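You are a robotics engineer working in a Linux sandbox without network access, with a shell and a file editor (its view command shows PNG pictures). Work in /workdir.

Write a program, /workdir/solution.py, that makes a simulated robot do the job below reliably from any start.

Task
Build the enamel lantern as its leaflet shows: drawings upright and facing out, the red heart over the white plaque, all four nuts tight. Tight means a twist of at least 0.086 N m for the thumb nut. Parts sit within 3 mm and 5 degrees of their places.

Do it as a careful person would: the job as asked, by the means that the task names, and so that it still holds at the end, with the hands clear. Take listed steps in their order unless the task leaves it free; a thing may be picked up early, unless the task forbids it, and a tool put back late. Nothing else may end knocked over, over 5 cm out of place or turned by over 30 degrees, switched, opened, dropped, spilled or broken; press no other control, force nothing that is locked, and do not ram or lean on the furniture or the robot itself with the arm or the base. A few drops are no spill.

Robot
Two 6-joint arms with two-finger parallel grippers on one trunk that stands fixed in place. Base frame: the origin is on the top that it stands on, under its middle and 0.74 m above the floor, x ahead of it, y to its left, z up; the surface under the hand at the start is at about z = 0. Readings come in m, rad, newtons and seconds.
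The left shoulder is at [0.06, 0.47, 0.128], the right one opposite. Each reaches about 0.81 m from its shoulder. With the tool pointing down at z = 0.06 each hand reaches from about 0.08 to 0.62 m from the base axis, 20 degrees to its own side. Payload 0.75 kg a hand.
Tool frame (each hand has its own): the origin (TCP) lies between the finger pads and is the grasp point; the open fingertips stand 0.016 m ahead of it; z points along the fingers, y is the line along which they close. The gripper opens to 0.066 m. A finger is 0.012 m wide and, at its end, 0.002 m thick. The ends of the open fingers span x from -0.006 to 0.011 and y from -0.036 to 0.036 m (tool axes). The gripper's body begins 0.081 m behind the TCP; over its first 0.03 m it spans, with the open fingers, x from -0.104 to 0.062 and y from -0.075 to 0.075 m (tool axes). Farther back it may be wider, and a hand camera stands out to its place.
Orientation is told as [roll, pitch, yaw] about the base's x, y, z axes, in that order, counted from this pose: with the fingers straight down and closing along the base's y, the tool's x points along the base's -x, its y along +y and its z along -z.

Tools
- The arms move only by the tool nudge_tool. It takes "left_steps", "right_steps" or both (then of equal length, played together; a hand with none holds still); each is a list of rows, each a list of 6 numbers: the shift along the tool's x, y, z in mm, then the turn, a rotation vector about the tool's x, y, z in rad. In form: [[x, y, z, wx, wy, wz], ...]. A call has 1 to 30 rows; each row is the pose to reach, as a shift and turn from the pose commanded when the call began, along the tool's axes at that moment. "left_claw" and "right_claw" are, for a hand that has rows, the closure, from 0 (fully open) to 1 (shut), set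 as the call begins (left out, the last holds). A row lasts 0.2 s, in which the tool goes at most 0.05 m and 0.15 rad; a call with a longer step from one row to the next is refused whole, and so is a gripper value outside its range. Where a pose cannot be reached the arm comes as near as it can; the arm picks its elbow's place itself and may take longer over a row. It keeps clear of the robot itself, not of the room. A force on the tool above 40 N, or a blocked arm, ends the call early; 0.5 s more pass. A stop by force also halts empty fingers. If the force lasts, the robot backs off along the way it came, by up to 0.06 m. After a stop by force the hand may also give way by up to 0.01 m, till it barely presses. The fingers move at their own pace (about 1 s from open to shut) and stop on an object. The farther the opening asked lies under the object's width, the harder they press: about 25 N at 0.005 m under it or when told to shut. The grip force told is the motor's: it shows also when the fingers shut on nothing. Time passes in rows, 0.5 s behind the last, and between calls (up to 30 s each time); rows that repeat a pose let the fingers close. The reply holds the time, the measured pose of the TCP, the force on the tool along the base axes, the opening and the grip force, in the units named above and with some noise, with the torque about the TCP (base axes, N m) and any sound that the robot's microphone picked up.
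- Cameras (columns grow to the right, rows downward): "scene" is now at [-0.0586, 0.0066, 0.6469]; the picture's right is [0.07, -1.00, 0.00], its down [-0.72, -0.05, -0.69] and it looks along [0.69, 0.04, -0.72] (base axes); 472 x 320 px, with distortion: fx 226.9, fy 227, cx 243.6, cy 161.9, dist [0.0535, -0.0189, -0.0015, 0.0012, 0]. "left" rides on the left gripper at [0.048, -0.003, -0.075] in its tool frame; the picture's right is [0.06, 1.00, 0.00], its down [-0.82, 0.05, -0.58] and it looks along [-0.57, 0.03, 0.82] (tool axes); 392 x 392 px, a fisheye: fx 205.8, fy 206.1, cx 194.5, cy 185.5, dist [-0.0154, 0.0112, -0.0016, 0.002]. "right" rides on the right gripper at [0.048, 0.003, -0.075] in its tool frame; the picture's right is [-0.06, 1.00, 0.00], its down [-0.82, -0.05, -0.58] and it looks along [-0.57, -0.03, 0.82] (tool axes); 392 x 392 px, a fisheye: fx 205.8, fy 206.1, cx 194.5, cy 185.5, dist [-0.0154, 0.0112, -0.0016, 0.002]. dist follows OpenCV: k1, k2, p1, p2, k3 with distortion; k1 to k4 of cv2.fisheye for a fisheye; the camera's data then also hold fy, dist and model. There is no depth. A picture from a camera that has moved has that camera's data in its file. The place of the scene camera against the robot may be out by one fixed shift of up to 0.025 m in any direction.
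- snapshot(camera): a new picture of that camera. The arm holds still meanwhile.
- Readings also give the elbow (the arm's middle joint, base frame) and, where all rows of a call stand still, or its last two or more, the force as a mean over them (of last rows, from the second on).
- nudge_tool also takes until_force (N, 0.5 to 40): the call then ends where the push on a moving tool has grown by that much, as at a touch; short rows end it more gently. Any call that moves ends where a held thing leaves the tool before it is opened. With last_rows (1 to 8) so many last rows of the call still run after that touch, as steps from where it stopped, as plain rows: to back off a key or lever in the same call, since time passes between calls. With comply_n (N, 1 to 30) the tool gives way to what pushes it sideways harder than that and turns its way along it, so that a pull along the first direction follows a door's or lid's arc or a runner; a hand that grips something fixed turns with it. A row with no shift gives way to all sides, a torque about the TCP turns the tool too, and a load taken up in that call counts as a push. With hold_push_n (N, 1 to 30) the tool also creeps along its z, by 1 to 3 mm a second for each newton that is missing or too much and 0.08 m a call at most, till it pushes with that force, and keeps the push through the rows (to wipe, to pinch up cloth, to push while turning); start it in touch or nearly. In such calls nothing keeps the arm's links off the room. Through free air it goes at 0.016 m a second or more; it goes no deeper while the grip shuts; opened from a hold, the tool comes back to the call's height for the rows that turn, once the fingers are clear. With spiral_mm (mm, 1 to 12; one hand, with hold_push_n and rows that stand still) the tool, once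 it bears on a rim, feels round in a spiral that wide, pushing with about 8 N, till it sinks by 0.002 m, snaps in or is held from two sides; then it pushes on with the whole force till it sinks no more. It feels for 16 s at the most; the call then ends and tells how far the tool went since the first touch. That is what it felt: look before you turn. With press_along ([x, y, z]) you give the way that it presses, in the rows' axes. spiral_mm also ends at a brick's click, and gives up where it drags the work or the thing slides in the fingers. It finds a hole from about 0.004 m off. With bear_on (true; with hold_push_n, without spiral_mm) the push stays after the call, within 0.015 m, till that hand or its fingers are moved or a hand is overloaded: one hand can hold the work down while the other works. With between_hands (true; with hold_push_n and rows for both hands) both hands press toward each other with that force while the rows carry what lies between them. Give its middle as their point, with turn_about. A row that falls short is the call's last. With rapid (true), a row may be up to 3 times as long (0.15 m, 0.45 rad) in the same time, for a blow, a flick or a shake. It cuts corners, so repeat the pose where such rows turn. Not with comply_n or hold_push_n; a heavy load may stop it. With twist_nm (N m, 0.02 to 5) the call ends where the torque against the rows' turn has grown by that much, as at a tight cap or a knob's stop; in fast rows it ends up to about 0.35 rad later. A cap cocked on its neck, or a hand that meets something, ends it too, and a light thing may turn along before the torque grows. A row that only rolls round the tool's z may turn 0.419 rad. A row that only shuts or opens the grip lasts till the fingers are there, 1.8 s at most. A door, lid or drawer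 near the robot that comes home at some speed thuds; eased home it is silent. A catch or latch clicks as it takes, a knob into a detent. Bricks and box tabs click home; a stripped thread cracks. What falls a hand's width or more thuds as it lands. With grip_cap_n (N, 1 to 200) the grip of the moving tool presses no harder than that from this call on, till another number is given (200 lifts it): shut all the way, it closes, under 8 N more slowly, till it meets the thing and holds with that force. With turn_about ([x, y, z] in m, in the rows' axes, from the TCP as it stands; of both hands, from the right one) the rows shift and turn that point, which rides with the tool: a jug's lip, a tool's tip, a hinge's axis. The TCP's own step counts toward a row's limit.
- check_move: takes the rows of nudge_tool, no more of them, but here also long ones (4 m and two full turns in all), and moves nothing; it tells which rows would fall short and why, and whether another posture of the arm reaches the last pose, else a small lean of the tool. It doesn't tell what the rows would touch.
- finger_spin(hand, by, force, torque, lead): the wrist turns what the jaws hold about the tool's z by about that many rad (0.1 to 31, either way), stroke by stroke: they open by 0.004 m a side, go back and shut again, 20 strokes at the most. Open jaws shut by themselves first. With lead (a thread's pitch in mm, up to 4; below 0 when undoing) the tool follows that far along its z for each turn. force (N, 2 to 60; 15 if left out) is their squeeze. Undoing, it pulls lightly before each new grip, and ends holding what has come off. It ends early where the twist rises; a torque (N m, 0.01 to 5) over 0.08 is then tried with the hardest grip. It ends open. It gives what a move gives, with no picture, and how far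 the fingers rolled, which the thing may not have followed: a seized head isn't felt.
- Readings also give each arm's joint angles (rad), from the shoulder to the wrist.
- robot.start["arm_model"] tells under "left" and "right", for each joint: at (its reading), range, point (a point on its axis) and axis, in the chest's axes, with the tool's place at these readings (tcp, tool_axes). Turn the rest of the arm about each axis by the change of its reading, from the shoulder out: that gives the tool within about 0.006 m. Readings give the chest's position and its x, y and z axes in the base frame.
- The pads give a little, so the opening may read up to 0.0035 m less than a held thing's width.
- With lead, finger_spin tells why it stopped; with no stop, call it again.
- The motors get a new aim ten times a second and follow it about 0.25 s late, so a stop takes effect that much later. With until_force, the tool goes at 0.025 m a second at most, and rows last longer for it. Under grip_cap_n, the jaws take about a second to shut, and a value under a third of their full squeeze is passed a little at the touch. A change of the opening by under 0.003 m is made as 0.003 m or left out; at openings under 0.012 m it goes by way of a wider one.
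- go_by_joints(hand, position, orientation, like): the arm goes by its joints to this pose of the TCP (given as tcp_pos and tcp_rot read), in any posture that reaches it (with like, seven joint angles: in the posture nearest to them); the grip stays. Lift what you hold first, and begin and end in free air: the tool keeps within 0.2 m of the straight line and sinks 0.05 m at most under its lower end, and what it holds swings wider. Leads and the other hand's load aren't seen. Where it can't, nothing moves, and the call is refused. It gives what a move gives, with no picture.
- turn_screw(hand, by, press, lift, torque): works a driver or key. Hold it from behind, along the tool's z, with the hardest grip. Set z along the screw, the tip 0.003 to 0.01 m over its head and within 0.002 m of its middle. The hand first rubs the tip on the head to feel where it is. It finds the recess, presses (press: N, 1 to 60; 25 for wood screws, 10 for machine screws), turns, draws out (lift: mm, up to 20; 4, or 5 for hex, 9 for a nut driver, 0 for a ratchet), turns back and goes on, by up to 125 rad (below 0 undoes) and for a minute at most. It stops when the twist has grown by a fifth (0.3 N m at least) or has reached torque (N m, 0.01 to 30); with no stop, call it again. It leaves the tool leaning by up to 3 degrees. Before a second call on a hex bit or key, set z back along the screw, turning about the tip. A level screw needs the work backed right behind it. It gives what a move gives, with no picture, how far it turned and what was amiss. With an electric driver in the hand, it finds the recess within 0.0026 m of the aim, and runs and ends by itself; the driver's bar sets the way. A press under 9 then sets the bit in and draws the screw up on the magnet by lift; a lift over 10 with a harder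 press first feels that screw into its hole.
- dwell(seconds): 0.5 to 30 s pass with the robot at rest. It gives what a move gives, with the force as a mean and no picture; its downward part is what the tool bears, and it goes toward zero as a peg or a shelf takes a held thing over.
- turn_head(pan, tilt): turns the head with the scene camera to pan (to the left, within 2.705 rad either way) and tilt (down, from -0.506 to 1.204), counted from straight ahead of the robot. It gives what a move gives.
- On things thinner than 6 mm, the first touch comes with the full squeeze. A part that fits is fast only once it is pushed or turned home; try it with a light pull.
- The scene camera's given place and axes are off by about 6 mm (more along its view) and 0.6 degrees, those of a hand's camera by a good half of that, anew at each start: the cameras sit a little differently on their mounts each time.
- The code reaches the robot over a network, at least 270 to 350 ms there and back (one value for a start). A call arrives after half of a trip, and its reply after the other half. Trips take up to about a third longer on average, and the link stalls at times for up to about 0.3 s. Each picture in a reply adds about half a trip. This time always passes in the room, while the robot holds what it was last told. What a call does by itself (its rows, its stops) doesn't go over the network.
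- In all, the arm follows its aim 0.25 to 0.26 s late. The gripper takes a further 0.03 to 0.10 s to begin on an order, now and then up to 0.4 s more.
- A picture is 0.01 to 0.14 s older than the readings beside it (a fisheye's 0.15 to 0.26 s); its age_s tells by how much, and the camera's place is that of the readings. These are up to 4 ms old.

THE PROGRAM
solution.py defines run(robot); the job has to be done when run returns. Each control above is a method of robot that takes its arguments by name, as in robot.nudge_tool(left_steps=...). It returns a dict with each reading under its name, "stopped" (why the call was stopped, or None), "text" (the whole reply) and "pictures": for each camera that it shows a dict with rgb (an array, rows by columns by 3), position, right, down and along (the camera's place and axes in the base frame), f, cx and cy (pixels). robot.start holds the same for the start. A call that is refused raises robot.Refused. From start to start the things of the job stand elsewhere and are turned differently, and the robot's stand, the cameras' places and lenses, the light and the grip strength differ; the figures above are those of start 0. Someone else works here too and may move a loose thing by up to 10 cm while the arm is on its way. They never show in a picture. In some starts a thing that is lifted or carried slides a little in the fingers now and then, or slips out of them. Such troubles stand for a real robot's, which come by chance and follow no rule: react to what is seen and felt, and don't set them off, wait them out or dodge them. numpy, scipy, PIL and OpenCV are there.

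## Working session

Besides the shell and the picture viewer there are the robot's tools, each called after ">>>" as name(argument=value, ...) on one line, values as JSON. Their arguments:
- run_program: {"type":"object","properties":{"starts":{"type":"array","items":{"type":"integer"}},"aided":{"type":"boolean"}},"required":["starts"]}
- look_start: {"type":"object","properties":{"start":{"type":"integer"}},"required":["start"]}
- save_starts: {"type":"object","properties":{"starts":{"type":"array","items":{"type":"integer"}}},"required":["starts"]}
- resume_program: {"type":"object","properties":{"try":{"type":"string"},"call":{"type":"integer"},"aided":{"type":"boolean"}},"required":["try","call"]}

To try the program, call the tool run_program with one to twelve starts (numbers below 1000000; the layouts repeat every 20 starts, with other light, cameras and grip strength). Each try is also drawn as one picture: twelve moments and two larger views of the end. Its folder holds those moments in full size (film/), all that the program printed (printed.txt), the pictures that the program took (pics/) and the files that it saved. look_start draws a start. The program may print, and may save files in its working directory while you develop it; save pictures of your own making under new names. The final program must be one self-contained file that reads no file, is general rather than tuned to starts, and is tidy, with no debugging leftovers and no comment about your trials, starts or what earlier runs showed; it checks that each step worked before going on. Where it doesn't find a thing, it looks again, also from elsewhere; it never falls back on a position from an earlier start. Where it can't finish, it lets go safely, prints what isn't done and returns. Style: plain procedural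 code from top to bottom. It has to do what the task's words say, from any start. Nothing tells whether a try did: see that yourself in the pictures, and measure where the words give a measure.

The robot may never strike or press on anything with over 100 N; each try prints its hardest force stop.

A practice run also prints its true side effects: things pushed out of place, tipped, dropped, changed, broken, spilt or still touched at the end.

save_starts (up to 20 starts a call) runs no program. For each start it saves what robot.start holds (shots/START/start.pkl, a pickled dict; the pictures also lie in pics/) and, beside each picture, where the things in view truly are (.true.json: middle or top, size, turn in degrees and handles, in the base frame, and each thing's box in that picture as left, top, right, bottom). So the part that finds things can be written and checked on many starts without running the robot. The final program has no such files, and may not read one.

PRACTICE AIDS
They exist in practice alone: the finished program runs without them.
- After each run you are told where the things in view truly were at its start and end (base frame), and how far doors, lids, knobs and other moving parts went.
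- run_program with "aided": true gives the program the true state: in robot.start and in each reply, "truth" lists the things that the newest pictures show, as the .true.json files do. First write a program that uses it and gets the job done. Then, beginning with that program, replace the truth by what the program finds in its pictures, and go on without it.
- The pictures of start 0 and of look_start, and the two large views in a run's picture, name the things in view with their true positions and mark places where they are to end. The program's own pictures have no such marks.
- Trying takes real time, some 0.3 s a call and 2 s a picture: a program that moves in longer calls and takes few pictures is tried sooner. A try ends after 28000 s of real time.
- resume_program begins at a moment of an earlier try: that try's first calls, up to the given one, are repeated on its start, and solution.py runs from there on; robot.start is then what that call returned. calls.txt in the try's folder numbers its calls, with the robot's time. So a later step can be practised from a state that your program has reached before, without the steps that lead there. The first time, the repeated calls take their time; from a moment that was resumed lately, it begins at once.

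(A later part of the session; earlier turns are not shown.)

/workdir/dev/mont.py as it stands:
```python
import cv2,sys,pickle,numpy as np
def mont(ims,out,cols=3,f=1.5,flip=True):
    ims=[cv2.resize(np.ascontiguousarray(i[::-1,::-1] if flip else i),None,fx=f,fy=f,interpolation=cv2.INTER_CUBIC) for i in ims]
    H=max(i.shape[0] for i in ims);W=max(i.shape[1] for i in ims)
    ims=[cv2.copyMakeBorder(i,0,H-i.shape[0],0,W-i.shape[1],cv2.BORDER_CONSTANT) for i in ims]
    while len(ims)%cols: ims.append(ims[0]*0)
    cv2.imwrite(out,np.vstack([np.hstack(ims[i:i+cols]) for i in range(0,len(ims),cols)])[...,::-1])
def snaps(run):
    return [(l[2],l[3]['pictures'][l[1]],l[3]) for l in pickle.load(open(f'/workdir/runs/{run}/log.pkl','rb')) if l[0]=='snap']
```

>>> run_program(starts=[1,4,9], aided=true)

```text
start 1: the program ran to its end; ended at 177 s after 139 calls; force stops 0; side effects: none; picture: runs/005_start1/film.png
truly, at the start (base frame, m): lantern base middle [0.33, -0.04, 0.057], turned -90.0 degrees; candle cup middle [0.367, 0.073, 0.011], turned -74.0 degrees; tea light middle [0.355, 0.165, 0.015], turned 90.0 degrees; grooved post middle [0.44, 0.075, 0.058], turned -90.0 degrees; grooved post middle [0.44, 0.135, 0.058], turned -90.0 degrees; grooved post middle [0.44, 0.195, 0.058], turned -90.0 degrees; grooved post middle [0.44, 0.255, 0.058], turned -90.0 degrees; red heart panel middle [0.449, -0.28, 0.045], turned -90.0 degrees; yellow star panel middle [0.383, -0.18, 0.045], turned -90.0 degrees; green leaf panel middle [0.383, -0.28, 0.045], turned -90.0 degrees; blue flower panel middle [0.449, -0.18, 0.045], turned -90.0 degrees; top frame middle [0.28, -0.225, 0.019], turned -90.0 degrees; copper dome middle [0.248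, 0.353, 0.018], turned -99.0 degrees; thumb nut middle [0.265, 0.075, 0.014], turned 90.0 degrees; thumb nut middle [0.265, 0.135, 0.014], turned 90.0 degrees; thumb nut middle [0.265, 0.195, 0.014], turned 90.0 degrees
truly, at the end (base frame, m): lantern base middle [0.33, -0.04, 0.057], turned -90.0 degrees; candle cup middle [0.367, 0.073, 0.011], turned -74.0 degrees; tea light middle [0.355, 0.165, 0.015], turned 90.0 degrees; grooved post middle [0.44, 0.075, 0.058], turned -90.0 degrees; grooved post middle [0.44, 0.135, 0.058], turned -90.0 degrees; grooved post middle [0.44, 0.195, 0.058], turned -90.0 degrees; grooved post middle [0.44, 0.255, 0.058], turned -90.0 degrees; red heart panel middle [0.449, -0.28, 0.045], turned -90.0 degrees; yellow star panel middle [0.383, -0.18, 0.045], turned -90.0 degrees; green leaf panel middle [0.383, -0.28, 0.045], turned -90.0 degrees; blue flower panel middle [0.449, -0.18, 0.045], turned -90.0 degrees; top frame middle [0.28, -0.225, 0.019], turned -90.0 degrees; copper dome middle [0.248, 0.353, 0.018], turned -99.0 degrees; thumb nut middle [0.265, 0.075, 0.014], turned 90.0 degrees; thumb nut middle [0.265, 0.135, 0.014], turned 90.0 degrees; thumb nut middle [0.265, 0.195, 0.014], turned 90.0 degrees
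86, -0.0412, 0.1451] [-0.012, 0.003, 0.002] F [-2.3, -3.4, -3.2] open 0.0659 None []
go right [ 0.33  -0.04   0.155] got [0.3282, -0.0416, 0.1473] [-0.014, 0.004, 0.002] F [-1.5, -2.0, -3.3] open 0.0659 None []
go right [ 0.33  -0.04   0.153] got [0.3285, -0.0412, 0.1478] [-0.012, 0.004, 0.002] F [0.3, 0.0, -1.5] open 0.0659 None []
go right [ 0.33  -0.04   0.151] got [0.3293, -0.0402, 0.1479] [-0.007, 0.0, 0.002] F [2.2, 3.9, 1.2] open 0.0659 None []
go right [ 0.33  -0.04   0.149] got [0.33, -0.0395, 0.1482] [-0.002, -0.003, 0.002] F [2.8, 3.4, 0.9] open 0.0659 None []
go right [ 0.33  -0.04   0.145] got [0.3301, -0.0392, 0.1444] [0.0, -0.005, 0.002] F [4.6, 5.8, 1.3] open 0.0659 None []
go right [ 0.33  -0.037  0.145] got [0.3298, -0.0399, 0.1447] [-0.004, -0.002, 0.002] F [-3.2, -7.0, -2.2] open 0.0659 None []
go right [ 0.33  -0.034  0.145] got [0.3311, -0.0376, 0.1468] [0.0, -0.003, 0.002] F [-5.1, -8.9, -2.4] open 0.0659 None []
go right [ 0.33  -0.031  0.145] got [0.3307, -0.0342, 0.1471] [0.0, -0.005, 0.002] F [-5.0, -8.3, -2.4] open 0.0659 None []
go right [ 0.33  -0.034  0.145] got [0.3311, -0.0334, 0.146] [0.002, -0.005, 0.002] F [3.2, 5.3, 1.8] open 0.0659 None []
go right [ 0.33  -0.037  0.145] got [0.3294, -0.0357, 0.1398] [-0.009, 0.0, 0.002] F [6.6, 7.6, 1.2] open 0.0659 None []
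go right [ 0.33  -0.04   0.145] got [0.3285, -0.0376, 0.1391] [-0.011, 0.002, 0.002] F [5.2, 9.2, 2.2] open 0.0659 None []
go right [ 0.33  -0.043  0.145] got [0.3281, -0.0406, 0.1389] [-0.009, 0.0, 0.0] F [5.3, 8.9, 2.0] open 0.0659 None []
go right [ 0.33 -0.04  0.2 ] got [0.3275, -0.0412, 0.2017] [0.002, -0.005, 0.0] F [-4.4, -8.7, -4.0] open 0.0659 None []
go right [ 0.25 -0.3   0.25] got [0.2494, -0.2986, 0.2511] [0.012, -0.01, -0.002] F [2.4, 2.8, 2.0] open 0.0659 None []
go right [ 0.25 -0.3   0.25] got [0.2484, -0.2989, 0.2505] [0.012, -0.009, 0.0] F [3.1, 3.8, 1.8] open 0.0659 None []
go right [ 0.25 -0.3   0.25] got [0.2484, -0.3, 0.2506] [0.01, -0.007, 0.0] F [0.6, 2.0, 1.8] open 0.05 None []
go right [ 0.25 -0.3   0.25] got [0.2482, -0.3003, 0.2505] [0.01, -0.006, 0.0] F [1.1, 2.4, 0.8] open 0.0329 None []
go right [ 0.25 -0.3   0.25] got [0.2474, -0.3008, 0.2505] [0.007, -0.002, 0.0] F [0.1, 0.2, -0.5] open 0.0181 None []
go right [ 0.25 -0.3   0.25] got [0.2479, -0.3001, 0.2504] [0.012, -0.004, 0.0] F [-0.1, 1.2, 0.9] open 0.0 None []
go right [ 0.25 -0.3   0.25] got [0.2474, -0.3006, 0.2503] [0.009, -0.001, 0.0] F [0.5, 1.8, 0.8] open 0.0659 None []

start 4: the program ran to its end; ended at 174 s after 139 calls; force stops 0; side effects: none; picture: runs/005_start4/film.png
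truly, at the start (base frame, m): lantern base middle [0.23, -0.04, 0.057], turned -90.0 degrees; candle cup middle [0.25, 0.065, 0.011], turned 107.0 degrees; tea light middle [0.233, 0.135, 0.015], turned -42.0 degrees; grooved post middle [0.34, 0.075, 0.058], turned -90.0 degrees; grooved post middle [0.34, 0.135, 0.058], turned -90.0 degrees; grooved post middle [0.34, 0.195, 0.058], turned -90.0 degrees; grooved post middle [0.34, 0.255, 0.058], turned -90.0 degrees; red heart panel middle [0.349, -0.28, 0.045], turned -90.0 degrees; yellow star panel middle [0.283, -0.18, 0.045], turned -90.0 degrees; green leaf panel middle [0.283, -0.28, 0.045], turned -90.0 degrees; blue flower panel middle [0.349, -0.18, 0.045], turned -90.0 degrees; top frame middle [0.18, -0.225, 0.019], turned -90.0 degrees; copper dome middle [0.249, 0.323, 0.021], turned 41.0 degrees; thumb nut middle [0.165, 0.075, 0.014], turned 90.0 degrees; thumb nut middle [0.254, 0.22, 0.014], turned 138.0 degrees; thumb nut middle [0.165, 0.195, 0.014], turned 90.0 degrees
truly, at the end (base frame, m): lantern base middle [0.23, -0.04, 0.057], turned -90.0 degrees; candle cup middle [0.25, 0.065, 0.011], turned 107.0 degrees; tea light middle [0.233, 0.135, 0.015], turned -42.0 degrees; grooved post middle [0.34, 0.075, 0.058], turned -90.0 degrees; grooved post middle [0.34, 0.135, 0.058], turned -90.0 degrees; grooved post middle [0.34, 0.195, 0.058], turned -90.0 degrees; grooved post middle [0.34, 0.255, 0.058], turned -90.0 degrees; red heart panel middle [0.349, -0.28, 0.045], turned -90.0 degrees; yellow star panel middle [0.283, -0.18, 0.045], turned -90.0 degrees; green leaf panel middle [0.283, -0.28, 0.045], turned -90.0 degrees; blue flower panel middle [0.349, -0.18, 0.045], turned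 -90.0 degrees; top frame middle [0.18, -0.225, 0.019], turned -90.0 degrees; copper dome middle [0.249, 0.323, 0.021], turned 41.0 degrees; thumb nut middle [0.165, 0.075, 0.014], turned 90.0 degrees; thumb nut middle [0.254, 0.22, 0.014], turned 138.0 degrees; thumb nut middle [0.165, 0.195, 0.014], turned 90.0 degrees
[-0.7, -0.1, -2.4] open 0.0659 None []
go right [ 0.23  -0.04   0.155] got [0.2278, -0.0416, 0.1468] [-0.021, -0.002, 0.003] F [-1.0, -0.4, -3.0] open 0.0659 None []
go right [ 0.23  -0.04   0.153] got [0.2282, -0.0409, 0.1473] [-0.017, -0.002, 0.003] F [1.0, 1.6, -1.0] open 0.0659 None []
go right [ 0.23  -0.04   0.151] got [0.2287, -0.0397, 0.1473] [-0.013, -0.005, 0.004] F [1.4, 4.5, 0.2] open 0.0659 None []
go right [ 0.23  -0.04   0.149] got [0.2289, -0.0394, 0.1464] [-0.009, -0.005, 0.004] F [2.3, 7.3, 1.9] open 0.0659 None []
go right [ 0.23  -0.04   0.145] got [0.2288, -0.0393, 0.1437] [-0.005, -0.007, 0.003] F [1.8, 5.7, 1.3] open 0.0659 None []
go right [ 0.23  -0.037  0.145] got [0.2288, -0.0396, 0.1442] [-0.007, -0.007, 0.004] F [-1.8, -4.5, -2.4] open 0.0659 None []
go right [ 0.23  -0.034  0.145] got [0.2298, -0.0374, 0.1468] [-0.002, -0.009, 0.004] F [-1.8, -6.4, -2.7] open 0.0659 None []
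go right [ 0.23  -0.031  0.145] got [0.2304, -0.0352, 0.1468] [-0.003, -0.009, 0.004] F [-1.8, -6.2, -0.7] open 0.0659 None []
go right [ 0.23  -0.034  0.145] got [0.2306, -0.0345, 0.1472] [0.0, -0.009, 0.004] F [1.0, 1.4, 1.1] open 0.0659 None []
go right [ 0.23  -0.037  0.145] got [0.2301, -0.036, 0.1433] [-0.005, -0.007, 0.004] F [2.8, 5.4, 1.4] open 0.0659 None []
go right [ 0.23  -0.04   0.145] got [0.2293, -0.0384, 0.1402] [-0.012, -0.004, 0.004] F [2.4, 7.4, 0.8] open 0.0659 None []
go right [ 0.23  -0.043  0.145] got [0.2284, -0.0406, 0.1399] [-0.012, -0.005, 0.004] F [1.9, 7.6, 0.8] open 0.0659 None []
go right [ 0.23 -0.04  0.2 ] got [0.2288, -0.0404, 0.1894] [-0.021, -0.002, 0.004] F [-0.5, 0.6, -2.3] open 0.0659 None []
go right [ 0.25 -0.3   0.25] got [0.2507, -0.3006, 0.2491] [0.009, -0.005, -0.005] F [2.7, 2.2, 2.3] open 0.0659 None []
go right [ 0.25 -0.3   0.25] got [0.2498, -0.3011, 0.2489] [0.007, -0.004, -0.004] F [2.1, 3.1, 0.8] open 0.0659 None []
go right [ 0.25 -0.3   0.25] got [0.2497, -0.3013, 0.2488] [0.007, -0.002, -0.004] F [1.6, 3.0, 1.5] open 0.05 None []
go right [ 0.25 -0.3   0.25] got [0.2496, -0.3015, 0.2487] [0.007, -0.002, -0.004] F [0.9, 2.5, 1.8] open 0.0329 None []
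go right [ 0.25 -0.3   0.25] got [0.2496, -0.3019, 0.2486] [0.007, -0.002, -0.004] F [1.8, 3.8, 0.7] open 0.0181 None []
go right [ 0.25 -0.3   0.25] got [0.2496, -0.302, 0.2485] [0.007, -0.002, -0.004] F [2.4, 2.9, 1.2] open 0.0 None []
go right [ 0.25 -0.3   0.25] got [0.2495, -0.3022, 0.2484] [0.007, -0.002, -0.004] F [1.4, 2.1, 0.9] open 0.0659 None []

start 9: the program ran to its end; ended at 188 s after 139 calls; force stops 0; side effects: none; picture: runs/005_start9/film.png
truly, at the start (base frame, m): lantern base middle [0.18, 0.01, 0.057], turned -90.0 degrees; candle cup middle [0.218, 0.141, 0.011], turned -151.0 degrees; tea light middle [0.205, 0.215, 0.015], turned 90.0 degrees; grooved post middle [0.29, 0.125, 0.058], turned -90.0 degrees; grooved post middle [0.29, 0.185, 0.058], turned -90.0 degrees; grooved post middle [0.29, 0.245, 0.058], turned -90.0 degrees; grooved post middle [0.29, 0.305, 0.058], turned -90.0 degrees; red heart panel middle [0.299, -0.23, 0.045], turned -90.0 degrees; yellow star panel middle [0.233, -0.13, 0.045], turned -90.0 degrees; green leaf panel middle [0.233, -0.23, 0.045], turned -90.0 degrees; blue flower panel middle [0.299, -0.13, 0.045], turned -90.0 degrees; top frame middle [0.13, -0.175, 0.019], turned -90.0 degrees; copper dome middle [0.304, 0.395, 0.018], turned 147.0 degrees; thumb nut middle [0.115, 0.125, 0.014], turned 90.0 degrees; thumb nut middle [0.115, 0.185, 0.014], turned 90.0 degrees; thumb nut middle [0.115, 0.245, 0.014], turned 90.0 degrees
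truly, at the end (base frame, m): lantern base middle [0.18, 0.01, 0.057], turned -90.0 degrees; candle cup middle [0.218, 0.141, 0.011], turned -151.0 degrees; tea light middle [0.205, 0.215, 0.015], turned 90.0 degrees; grooved post middle [0.29, 0.125, 0.058], turned -90.0 degrees; grooved post middle [0.29, 0.185, 0.058], turned -90.0 degrees; grooved post middle [0.29, 0.245, 0.058], turned -90.0 degrees; grooved post middle [0.29, 0.305, 0.058], turned -90.0 degrees; red heart panel middle [0.299, -0.23, 0.045], turned -90.0 degrees; yellow star panel middle [0.233, -0.13, 0.045], turned -90.0 degrees; green leaf panel middle [0.233, -0.23, 0.045], turned -90.0 degrees; blue flower panel middle [0.299, -0.13, 0.045], turned -90.0 degrees; top frame middle [0.13, -0.175, 0.019], turned -90.0 degrees; copper dome middle [0.304, 0.395, 0.018], turned 147.0 degrees; thumb nut middle [0.115, 0.125, 0.014], turned 90.0 degrees; thumb nut middle [0.115, 0.185, 0.014], turned 90.0 degrees; thumb nut middle [0.115, 0.245, 0.014], turned 90.0 degrees
0.18  0.01  0.151] got [0.1809, 0.0071, 0.1323] [-0.044, -0.011, 0.004] F [-1.2, -0.6, -3.4] open 0.066 None []
go right [0.18  0.01  0.155] got [0.1808, 0.0072, 0.1363] [-0.044, -0.011, 0.004] F [-0.6, 0.9, -3.0] open 0.066 None []
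go right [0.18  0.01  0.153] got [0.181, 0.0079, 0.1368] [-0.04, -0.01, 0.004] F [1.5, 3.8, -0.9] open 0.066 None []
go right [0.18  0.01  0.151] got [0.1816, 0.0096, 0.1369] [-0.033, -0.012, 0.004] F [0.6, 6.0, 0.5] open 0.066 None []
go right [0.18  0.01  0.149] got [0.1817, 0.01, 0.1369] [-0.03, -0.014, 0.003] F [1.5, 6.1, 0.8] open 0.066 None []
go right [0.18  0.01  0.145] got [0.182, 0.0102, 0.1333] [-0.028, -0.014, 0.003] F [1.2, 5.9, 0.7] open 0.066 None []
go right [0.18  0.013 0.145] got [0.1819, 0.0097, 0.1334] [-0.03, -0.014, 0.003] F [-0.7, -4.5, -1.9] open 0.066 None []
go right [0.18  0.016 0.145] got [0.1826, 0.0129, 0.1378] [-0.023, -0.016, 0.003] F [-1.0, -7.8, -1.7] open 0.066 None []
go right [0.18  0.019 0.145] got [0.1833, 0.0156, 0.1374] [-0.023, -0.016, 0.003] F [-1.9, -7.4, -2.2] open 0.066 None []
go right [0.18  0.016 0.145] got [0.1832, 0.0159, 0.1365] [-0.023, -0.016, 0.003] F [0.6, 4.1, 1.1] open 0.066 None []
go right [0.18  0.013 0.145] got [0.1822, 0.0128, 0.1308] [-0.035, -0.012, 0.003] F [1.9, 7.6, 0.9] open 0.066 None []
go right [0.18  0.01  0.145] got [0.1816, 0.0098, 0.1298] [-0.037, -0.012, 0.004] F [2.2, 8.4, -0.2] open 0.066 None []
go right [0.18  0.007 0.145] got [0.1811, 0.007, 0.1291] [-0.037, -0.012, 0.004] F [1.7, 8.0, 1.0] open 0.066 None []
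go right [0.18 0.01 0.2 ] got [0.1809, 0.0084, 0.1871] [-0.032, -0.012, 0.002] F [-0.7, -4.7, -2.2] open 0.066 None []
go right [ 0.25 -0.3   0.25] got [0.2512, -0.2986, 0.2468] [-0.011, -0.012, 0.0] F [2.0, 3.1, 0.6] open 0.066 None []
go right [ 0.25 -0.3   0.25] got [0.2508, -0.2991, 0.2467] [-0.01, -0.011, 0.003] F [1.3, 2.8, 1.7] open 0.066 None []
go right [ 0.25 -0.3   0.25] got [0.2504, -0.2998, 0.2467] [-0.014, -0.007, 0.005] F [0.5, 2.7, -0.6] open 0.0499 None []
go right [ 0.25 -0.3   0.25] got [0.2502, -0.3, 0.247] [-0.012, -0.007, 0.003] F [1.2, 0.2, -0.4] open 0.0331 None []
go right [ 0.25 -0.3   0.25] got [0.2497, -0.3007, 0.247] [-0.016, -0.005, 0.005] F [-1.4, 0.7, -0.9] open 0.018 None []
go right [ 0.25 -0.3   0.25] got [0.2506, -0.2998, 0.2469] [-0.01, -0.009, 0.005] F [3.0, 2.6, 2.2] open 0.0 None []
go right [ 0.25 -0.3   0.25] got [0.2501, -0.3012, 0.2469] [-0.016, -0.007, 0.004] F [-0.8, -0.3, 0.4] open 0.066 None []
```

```bash
cd /workdir; ls runs; cat runs/*start4/printed.txt | head -52
```

```text
002_start1
003_start0
004_start0
005_start1
005_start4
005_start9
go right [ 0.25 -0.3   0.25] got [0.25, -0.2971, 0.2488] [0.005, -0.003, -0.004] F [2.2, 2.7, 1.7] open 0.0659 None []
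go left [ 0.23 -0.04  0.2 ] got [0.2314, -0.041, 0.1985] [0.014, -0.004, -0.004] F [-2.1, 5.2, -0.6] open 0.0659 None []
go left [ 0.23  -0.04   0.145] got [0.2316, -0.0423, 0.1315] [0.029, 0.002, -0.002] F [4.8, -11.5, 1.0] open 0.0659 None []
go left [ 0.25 -0.01  0.15] got [0.2483, -0.0132, 0.1391] [0.017, -0.018, 0.787] F [2.7, -8.7, 0.8] open 0.0659 None []
go left [ 0.23 -0.04  0.15] got [0.234, -0.0387, 0.1472] [-0.005, -0.01, 1.571] F [-3.4, 10.2, -3.5] open 0.0659 None []
go left [ 0.23 -0.04  0.15] got [0.2336, -0.0391, 0.1476] [0.012, 0.005, -0.789] F [-1.4, 6.4, -1.1] open 0.0659 None []
go left [ 0.23 -0.04  0.15] got [0.2332, -0.0387, 0.1481] [0.004, 0.014, -1.557] F [-3.5, 9.1, -3.4] open 0.0659 None []
go left [ 0.23 -0.04  0.15] got [0.234, -0.0399, 0.1471] [-0.005, 0.012, -2.585] F [1.1, -1.9, 1.2] open 0.0659 None []
go left [ 0.23  -0.04   0.145] got [0.2336, -0.0396, 0.1419] [0.016, -0.007, 0.0] F [-0.1, 2.8, -1.0] open 0.0659 None []
go left [ 0.19  -0.04   0.145] got [0.1921, -0.0405, 0.1328] [0.026, -0.405, -0.015] F [0.7, -9.9, 0.2] open 0.0659 None []
go left [ 0.23  -0.04   0.145] got [0.2146, -0.0417, 0.142] [0.225, -0.16, -0.021] F [-0.1, -1.4, 1.3] open 0.0659 None [('left hand out of reach, approached as far as the arm can', 'row 4 (row 4: the arm is stretched; short by 0.007 m and 0.087 rad)')]
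go left [ 0.23  -0.04   0.145] got [0.2133, -0.0414, 0.1346] [-0.454, -0.153, -0.026] F [1.9, -6.5, 0.2] open 0.0659 None []
go left [ 0.23  -0.04   0.145] got [0.218, -0.0372, 0.1419] [-0.114, -0.157, -0.023] F [-2.0, 6.9, -0.8] open 0.0659 None []
go left [ 0.231 -0.04   0.145] got [0.2179, -0.0372, 0.1419] [-0.114, -0.155, -0.023] F [-1.4, 8.2, -2.9] open 0.0659 None []
go left [ 0.232 -0.04   0.145] got [0.218, -0.038, 0.1422] [-0.114, -0.157, -0.023] F [-1.9, 7.1, -2.1] open 0.0659 None []
go left [ 0.233 -0.04   0.145] got [0.218, -0.0381, 0.1423] [-0.114, -0.157, -0.023] F [-1.5, 7.6, -2.5] open 0.0659 None []
go left [ 0.234 -0.04   0.145] got [0.2181, -0.0382, 0.1423] [-0.114, -0.157, -0.023] F [-2.3, 8.6, -1.7] open 0.0659 None []
go left [ 0.236 -0.04   0.145] got [0.2183, -0.0392, 0.1427] [-0.115, -0.157, -0.024] F [-1.8, 8.4, -2.8] open 0.0659 None []
go left [ 0.238 -0.04   0.145] got [0.2211, -0.039, 0.1434] [-0.115, -0.157, -0.023] F [-3.1, 8.3, -1.3] open 0.0659 None []
go left [ 0.236 -0.04   0.145] got [0.2212, -0.0391, 0.1435] [-0.115, -0.157, -0.023] F [-1.8, 2.9, -0.7] open 0.0659 None []
go left [ 0.234 -0.04   0.145] got [0.2213, -0.0394, 0.1435] [-0.117, -0.158, -0.023] F [0.6, -1.7, 1.4] open 0.0659 None []
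go left [ 0.232 -0.04   0.145] got [0.2213, -0.0395, 0.1434] [-0.117, -0.158, -0.023] F [0.7, -0.3, 0.2] open 0.0659 None []
go left [ 0.23  -0.04   0.145] got [0.2189, -0.0401, 0.1429] [-0.117, -0.157, -0.023] F [0.7, -3.3, 2.1] open 0.0659 None []
go left [ 0.226 -0.04   0.145] got [0.2138, -0.0402, 0.1393] [-0.113, -0.157, -0.025] F [1.9, -5.6, 2.1] open 0.0659 None []
go left [ 0.23  -0.04   0.145] got [0.2134, -0.0397, 0.1393] [-0.11, -0.155, -0.024] F [-0.6, 1.6, -1.0] open 0.0659 None []
go left [ 0.23  -0.04   0.147] got [0.2136, -0.0386, 0.1393] [-0.105, -0.154, -0.026] F [-1.2, 4.8, -2.0] open 0.0659 None []
go left [ 0.23  -0.04   0.149] got [0.2137, -0.0388, 0.1409] [-0.106, -0.155, -0.024] F [-1.2, 4.6, -1.9] open 0.0659 None []
go left [ 0.23  -0.04   0.151] got [0.2136, -0.0385, 0.1416] [-0.103, -0.154, -0.024] F [-1.2, 2.9, -2.4] open 0.0659 None []
go left [ 0.23  -0.04   0.155] got [0.2135, -0.0377, 0.1436] [-0.1, -0.154, -0.024] F [-0.5, 2.3, -3.3] open 0.0659 None []
go left [ 0.23  -0.04   0.153] got [0.2136, -0.0381, 0.1441] [-0.101, -0.154, -0.024] F [-1.3, 1.5, -1.3] open 0.0659 None []
go left [ 0.23  -0.04   0.151] got [0.214, -0.0396, 0.1446] [-0.11, -0.155, -0.023] F [0.1, -1.9, 0.5] open 0.0659 None []
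go left [ 0.23  -0.04   0.149] got [0.2145, -0.0402, 0.1447] [-0.112, -0.157, -0.022] F [-0.1, -0.9, 0.5] open 0.0659 None []
go left [ 0.23  -0.04   0.145] got [0.2144, -0.0413, 0.1431] [-0.119, -0.159, -0.023] F [0.7, -3.6, 1.4] open 0.0659 None []
go left [ 0.23  -0.037  0.145] got [0.2138, -0.0386, 0.136] [-0.108, -0.156, -0.026] F [2.0, -6.6, 1.0] open 0.0659 None []
go left [ 0.23  -0.034  0.145] got [0.2137, -0.0363, 0.134] [-0.103, -0.154, -0.026] F [2.1, -9.4, 1.0] open 0.0659 None []
go left [ 0.23  -0.031  0.145] got [0.2136, -0.034, 0.1337] [-0.103, -0.154, -0.026] F [2.0, -8.7, 0.6] open 0.0659 None []
go left [ 0.23  -0.034  0.145] got [0.2135, -0.0332, 0.1338] [-0.1, -0.154, -0.026] F [-0.3, 1.5, -2.5] open 0.0659 None []
go left [ 0.23  -0.037  0.145] got [0.214, -0.0348, 0.1384] [-0.108, -0.155, -0.025] F [-1.7, 5.7, -1.4] open 0.0659 None []
go left [ 0.23  -0.04   0.145] got [0.215, -0.0377, 0.143] [-0.114, -0.157, -0.023] F [-1.9, 7.7, -2.1] open 0.0659 None []
go left [ 0.23  -0.043  0.145] got [0.2153, -0.0406, 0.143] [-0.115, -0.157, -0.021] F [-2.3, 7.2, -1.6] open 0.0659 None []
go left [ 0.23 -0.04  0.2 ] got [0.2093, -0.0329, 0.1835] [-0.092, -0.152, -0.017] F [0.7, -0.4, -1.8] open 0.0659 None []
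go left [0.25 0.3  0.25] got [0.2325, 0.3076, 0.2096] [-0.132, -0.159, -0.016] F [1.5, -2.0, 2.5] open 0.0659 None []
go left [0.25 0.3  0.25] got [0.2317, 0.3082, 0.2091] [-0.132, -0.157, -0.017] F [1.7, -3.3, 1.4] open 0.0659 None []
go left [0.25 0.3  0.25] got [0.2314, 0.3091, 0.2089] [-0.131, -0.154, -0.017] F [2.0, -1.1, 2.1] open 0.05 None []
go left [0.25 0.3  0.25] got [0.2316, 0.3097, 0.2086] [-0.129, -0.153, -0.019] F [0.5, -0.4, 0.7] open 0.0329 None []
go left [0.25 0.3  0.25] got [0.2318, 0.3093, 0.2085] [-0.131, -0.155, -0.017] F [1.5, -2.3, 1.1] open 0.0181 None []
go left [0.25 0.3  0.25] got [0.232, 0.3099, 0.2084] [-0.128, -0.157, -0.017] F [1.5, -0.2, 0.4] open 0.0 None []
go left [0.25 0.3  0.25] got [0.2311, 0.3099, 0.2082] [-0.129, -0.152, -0.019] F [0.6, 0.4, -0.6] open 0.0659 None []
go right [ 0.23 -0.04  0.2 ] got [0.2295, -0.0435, 0.2009] [-0.005, -0.002, 0.002] F [-3.2, -6.3, -2.3] open 0.0659 None []
go right [ 0.23  -0.04   0.145] got [0.2307, -0.0404, 0.1484] [0.007, -0.007, 0.002] F [0.6, 1.4, 2.1] open 0.0659 None []
go right [ 0.25 -0.01  0.15] got [0.247, -0.0112, 0.1518] [0.003, -0.005, -0.789] F [-2.8, -8.0, -1.9] open 0.0659 None []
go right [ 0.23 -0.04  0.15] got [0.2338, -0.0396, 0.1445] [0.0, -0.014, -1.567] F [2.9, 8.1, 0.7] open 0.0659 None []
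```

```bash
cd /workdir; cat > dev/kin.py <<'EOF'
import numpy as np
from scipy.spatial.transform import Rotation as Rot
R0=np.diag([-1.,1,-1])
def rpy(r,p,y): return Rot.from_euler('xyz',[r,p,y]).as_matrix()@R0
def rot(w): return Rot.from_rotvec(w).as_matrix()
def log(R): return Rot.from_matrix(R).as_rotvec()
IDX=[0,1,3,4,5,6]
class Arm:
    def __init__(s,st,h):
        m=st['arm_model'][h]; c=np.array([0,0,0.128])
        s.at=np.array(m['at'])[IDX]; s.pt=np.array(m['point'])[IDX]+c; s.ax=np.array(m['axis'])[IDX]; s.ax/=np.linalg.norm(s.ax,axis=1)[:,None]
        s.p=np.array(m['tcp'])+c; u,_,v=np.linalg.svd(np.array(m['tool_axes']).T); s.R=u@v
        s.rng=np.array(m['range'])[IDX]
    def fk(s,q):
        R=np.eye(3); t=np.zeros(3); A=[];P=[]
        for j in range(6):
            A.append(R@s.ax[j]); P.append(R@s.pt[j]+t)
            Q=rot(s.ax[j]*(q[j]-s.at[j])); t=t+R@(s.pt[j]-Q@s.pt[j]); R=R@Q
        p=R@s.p+t; A=np.array(A);P=np.array(P)
        J=np.vstack([np.cross(A,p-P).T,A.T])
        return p,R@s.R,J,P
    def ik(s,p,R,q):
        q=np.array(q,float)
        for i in range(30):
            p1,R1,J,_=s.fk(q); e=np.r_[p-p1,log(R@R1.T)]
            d=np.linalg.solve(J.T@J+1e-6*np.eye(6),J.T@e); q+=d*min(1,0.3/max(abs(d).max(),1e-9))
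            if abs(d).max()<1e-6: break
        return q
EOF
python3 -c "
import sys; sys.path.insert(0,'dev')
from kin import *; from mont import *
np.set_printoptions(precision=2,suppress=True,linewidth=200)
for s in [1,4,9]:
    st=pickle.load(open(f'shots/{s}/start.pkl','rb')); L=pickle.load(open(f'runs/005_start{s}/log.pkl','rb'))
    for h in ['left','right']:
        a=Arm(st,h); E=[]
        for l in L:
            if l[1]!=h: continue
            r=l[3]; q=np.array(r[h+'_joint angles'])[IDX]; p,R,J,P=a.fk(q)
            E.append(np.r_[(np.array(r[h+'_tcp_pos'])-p)*1000,log(rpy(*r[h+'_tcp_rot'])@R.T)*1000])
        E=np.array(E); print(s,h,E.mean(0),E.std(0),abs(E).max(0))
        C=[]
        for l in L:
            if l[1]==h and l[0]=='snap':
                r=l[3];c=r['pictures'][h]; R=rpy(*r[h+'_tcp_rot']); C.append(np.r_[R.T@(c['position']-r[h+'_tcp_pos'])*1000,(R.T@np.array([c['right'],c['down'],c['along']]).T).T.ravel()*1000])
        C=np.array(C); print(C.mean(0),C.std(0).max())
S=snaps('005_start1')
F=[s[1]['rgb'] for s in S if s[0]=='finger']
g=lambda i:(255*(i/255.)**0.55).astype(np.uint8)
mont([g(F[i]) for i in (0,2,4,5,8,9)],'tmp/a.png')
a=Arm(st,'left')
for h in ['left','right']:
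  a=Arm(st,h); print(a.fk(np.zeros(6))[0],a.fk(np.zeros(6))[1],a.fk(np.zeros(6))[3]*1000,a.fk(np.zeros(6))[2][3:].T)
"
```

```text
Traceback (most recent call last):
  File "<string>", line 11, in <module>
    r=l[3]; q=np.array(r[h+'_joint angles'])[IDX]; p,R,J,P=a.fk(q)
                       ~^^^^^^^^^^^^^^^^^^^
KeyError: 'left_joint angles'
```

View /workdir/tmp/a.png

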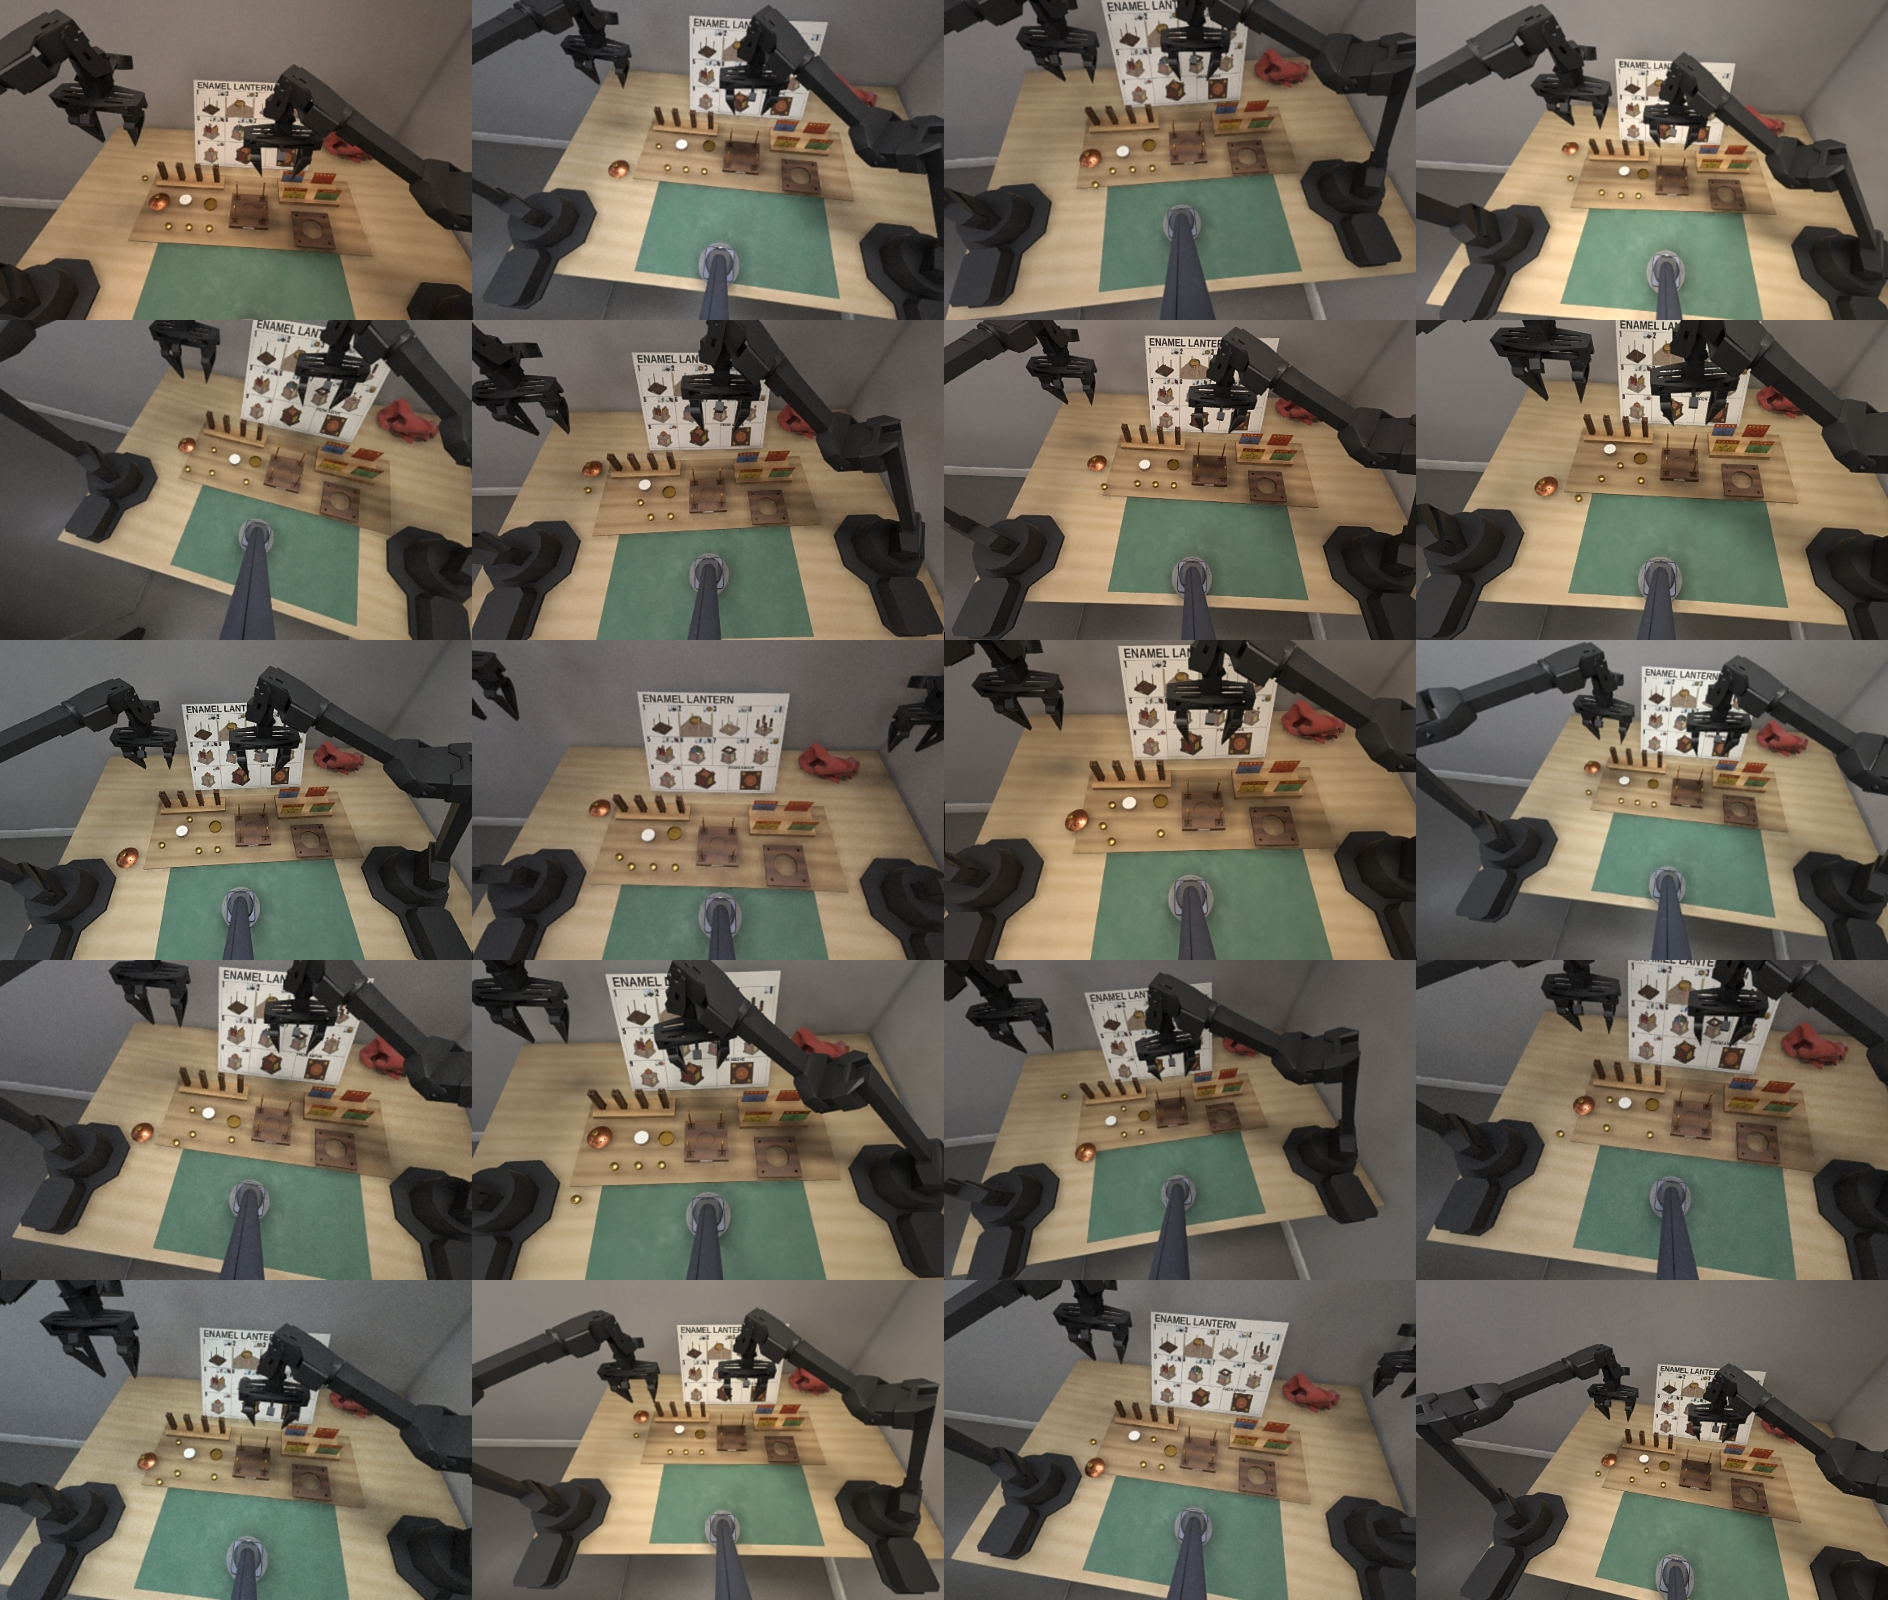

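```bash
cd /workdir; python3 -c "
import sys; sys.path.insert(0,'dev')
from kin import *; from mont import *
np.set_printoptions(precision=2,suppress=True,linewidth=200)
for s in [1,4,9]:
    st=pickle.load(open(f'shots/{s}/start.pkl','rb')); L=pickle.load(open(f'runs/005_start{s}/log.pkl','rb'))
    if s==1: print([ (k,v) for k,v in L[2][3].items() if k not in('pictures','truth')])
    for h in ['left','right']:
        a=Arm(st,h); E=[]
        for l in L:
            if l[1]!=h or l[0]!='go': continue
            r=l[3]; q=np.array(r[h+'_joint angles'])[IDX]; p,R,J,P=a.fk(q)
            E.append(np.r_[(np.array(r[h+'_tcp_pos'])-p)*1000,log(rpy(*r[h+'_tcp_rot'])@R.T)*1000])
        E=np.array(E); print(s,h,E.mean(0),E.std(0),abs(E).max(0))
        C=[]
        for l in L:
            if l[0]=='go': r=l[3]
            if l[1]==h and l[0]=='snap':
                c=l[3]['pictures'][h]; R=rpy(*r[h+'_tcp_rot']); C.append(np.r_[R.T@(c['position']-r[h+'_tcp_pos'])*1000,(R.T@np.array([c['right'],c['down'],c['along']]).T).T.ravel()*1000])
        C=np.array(C); print(C.mean(0),C.std(0))
S=snaps('005_start1')
F=[s[1]['rgb'] for s in S if s[0]=='finger']
g=lambda i:(255*(i/255.)**0.55).astype(np.uint8)
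mont([g(F[i]) for i in (0,2,4,5,8,9)],'tmp/a.png')
for h in ['left','right']:
  a=Arm(st,h); print(a.fk(np.zeros(6))[0]*1000,a.fk(np.zeros(6))[1],a.fk(np.zeros(6))[3]*1000,a.fk(np.zeros(6))[2][3:].T)
" && echo ok
```

```text
[('stopped', None), ('text', 'taken'), ('taken', '')]
1 left [-0.    0.05  0.07  0.02  0.03  0.16] [0.2  0.23 0.35 1.27 0.68 0.86] [0.66 0.52 0.93 3.35 2.12 2.01]
[  48.96   -2.51  -76.26   61.57  998.11   -0.45 -817.11   50.13 -574.31 -573.2    35.74  818.65] [0.63 0.69 0.46 0.66 0.05 1.35 0.35 0.98 0.48 0.51 1.13 0.34]
1 right [-0.03  0.07 -0.07 -0.32 -0.26  0.62] [0.23 0.18 0.33 0.97 0.77 1.04] [0.55 0.49 0.88 3.11 2.29 1.97]
[  46.93    2.73  -74.2   -58.09  998.3    -0.73 -817.47  -47.98 -574.   -573.06  -32.75  818.85] [0.54 0.43 0.26 1.21 0.08 0.75 0.8  1.1  1.13 1.15 0.95 0.8 ]
4 left [-0.06 -0.05  0.12 -0.16 -0.55 -0.57] [0.37 0.22 0.29 0.85 1.12 1.38] [0.72 0.5  0.68 2.3  2.45 2.88]
[  47.65   -1.91  -75.69   59.87  998.23    0.77 -816.4    49.4  -575.39 -574.39   33.81  817.88] [0.57 0.58 0.34 0.66 0.05 0.74 0.45 0.63 0.63 0.67 0.77 0.44]
4 right [ 0.07  0.01 -0.07  0.26  0.39 -0.56] [0.26 0.23 0.35 1.12 0.77 0.88] [0.58 0.51 0.8  2.41 1.7  2.54]
[  47.75    2.07  -74.34  -59.45  998.23    0.79 -816.65  -48.18 -575.12 -574.08  -34.84  818.06] [0.48 0.5  0.27 0.63 0.04 0.87 0.74 0.62 1.06 1.07 0.87 0.76]
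9 left [ 0.    0.01  0.02  0.11 -0.03  0.03] [0.34 0.19 0.34 1.09 0.88 0.78] [0.79 0.37 0.86 2.1  2.03 2.36]
[  48.88   -3.23  -75.82   58.24  998.3     0.85 -816.29   48.1  -575.65 -574.72   32.84  817.7 ] [0.69 0.55 0.23 0.57 0.05 0.99 0.37 0.72 0.54 0.54 0.92 0.37]
9 right [-0.12  0.04 -0.07 -0.36 -0.33  0.1 ] [0.3  0.22 0.4  1.32 0.89 0.97] [0.66 0.46 0.96 2.85 2.04 2.01]
[  47.33    3.41  -74.32  -61.28  998.12    0.77 -816.14  -49.66 -575.71 -574.6   -35.89  817.64] [0.45 0.56 0.2  0.7  0.05 0.83 0.56 0.67 0.8  0.78 0.88 0.58]
[119.54 469.99 927.75] [[ 1.  0. -0.]
 [-0.  1.  0.]
 [ 0. -0.  1.]] [[ 60.   470.    80.  ]
 [ 60.   470.   128.  ]
 [119.61 470.04 428.05]
 [119.59 470.04 628.04]
 [119.63 470.03 728.02]
 [119.64 470.01 832.74]] [[ 0.  0. -1.]
 [-0.  1.  0.]
 [-0.  1.  0.]
 [ 0. -0. -1.]
 [-0.  1. -0.]
 [ 0. -0. -1.]]
[ 119.47 -470.03  927.75] [[ 1. -0. -0.]
 [ 0.  1.  0.]
 [ 0. -0.  1.]] [[  60.   -470.     80.  ]
 [  60.   -470.    128.  ]
 [ 119.58 -469.98  427.99]
 [ 119.54 -470.04  627.94]
 [ 119.51 -470.02  728.01]
 [ 119.6  -470.01  832.83]] [[ 0.  0.  1.]
 [ 0.  1.  0.]
 [ 0.  1. -0.]
 [ 0.  0.  1.]
 [ 0.  1. -0.]
 [ 0.  0.  1.]]
ok
```

View /workdir/tmp/a.png

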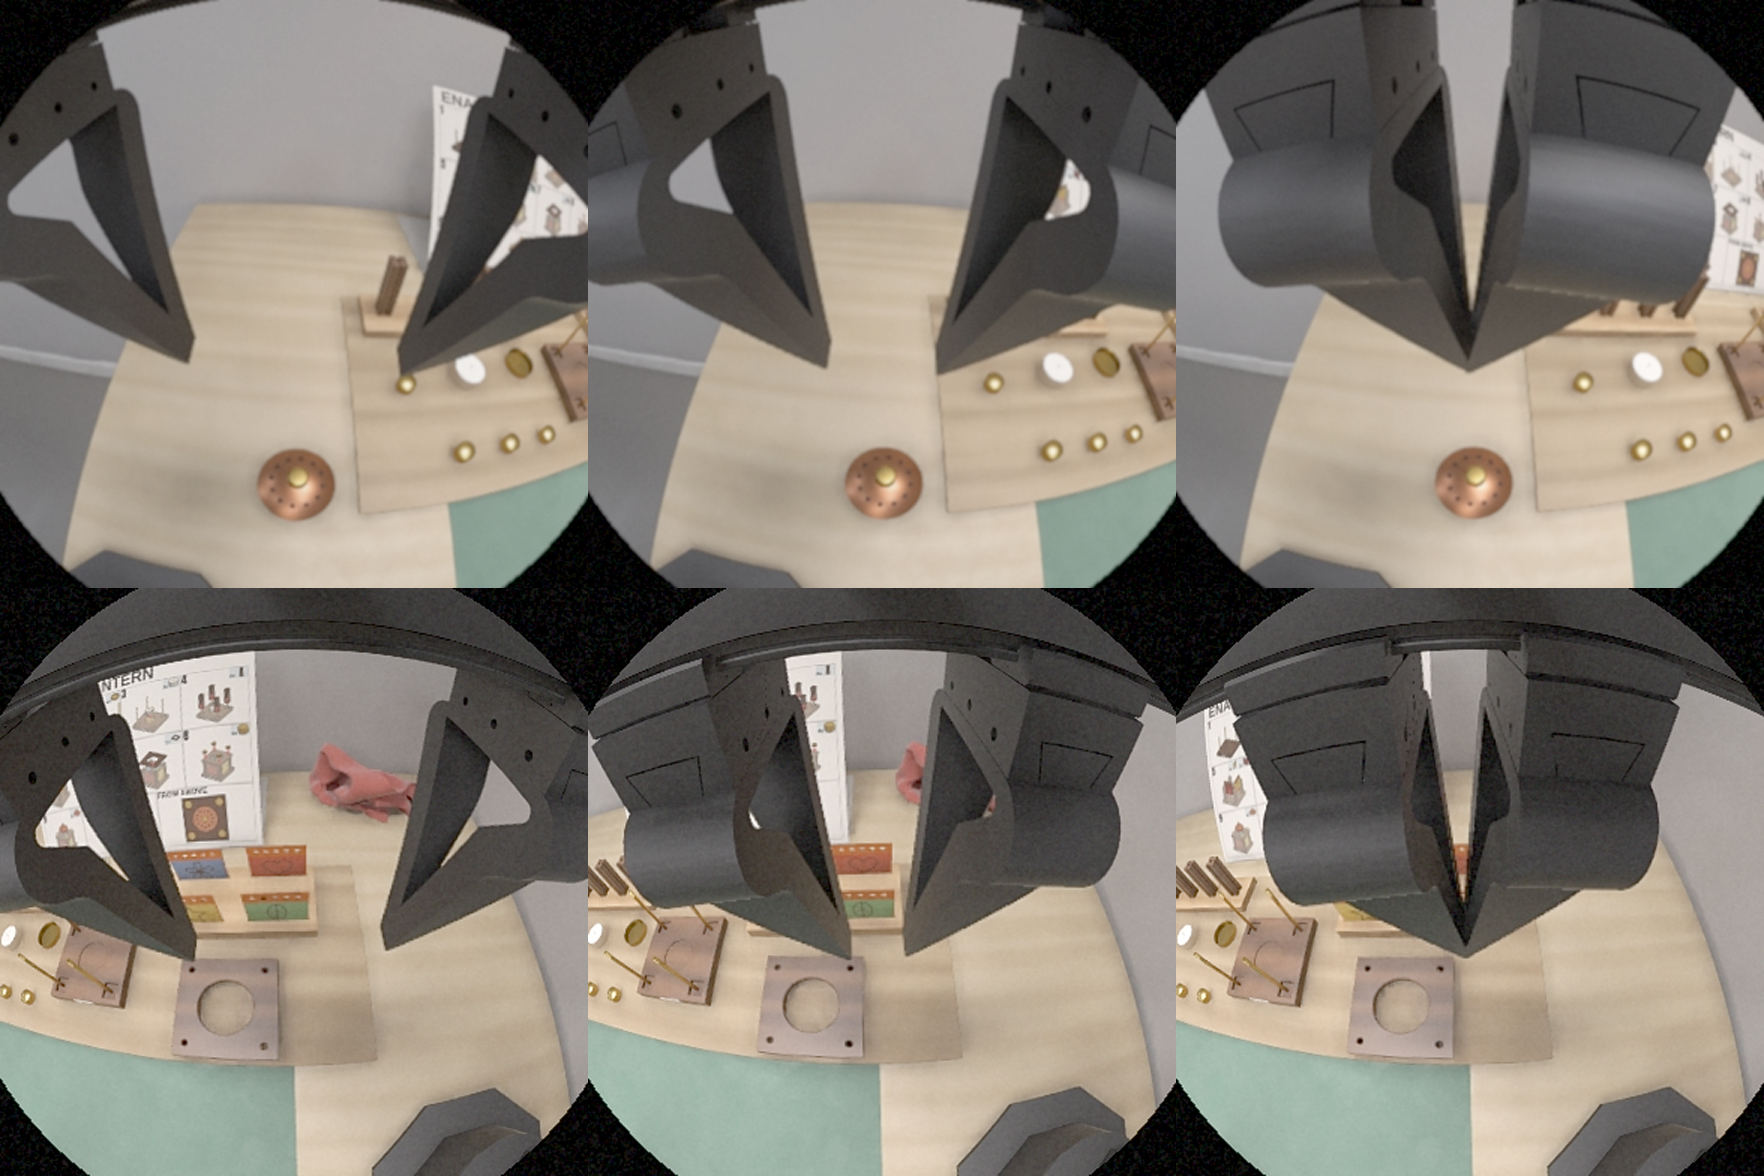

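```bash
cd /workdir; python3 -c "
import sys; sys.path.insert(0,'dev')
from mont import *
S=snaps('005_start1')
g=lambda i:(255*(i/255.)**0.7).astype(np.uint8)
B=[s[1]['rgb'][::-1,::-1] for s in S if s[0]=='base']
n=len(B)//2
ims=[g(B[n+1][190:390,100:300]),g(B[n+8][170:370,100:300])]
S=snaps('004_start0')
ims+=[g(S[1][1]['rgb'][::-1,::-1][250:350,140:240].repeat(2,0).repeat(2,1)),g(S[18][1]['rgb'][::-1,::-1][130:330,70:270])]
mont(ims,'tmp/a.png',cols=2,f=4,flip=False)
"
```

```text
(no output)
```

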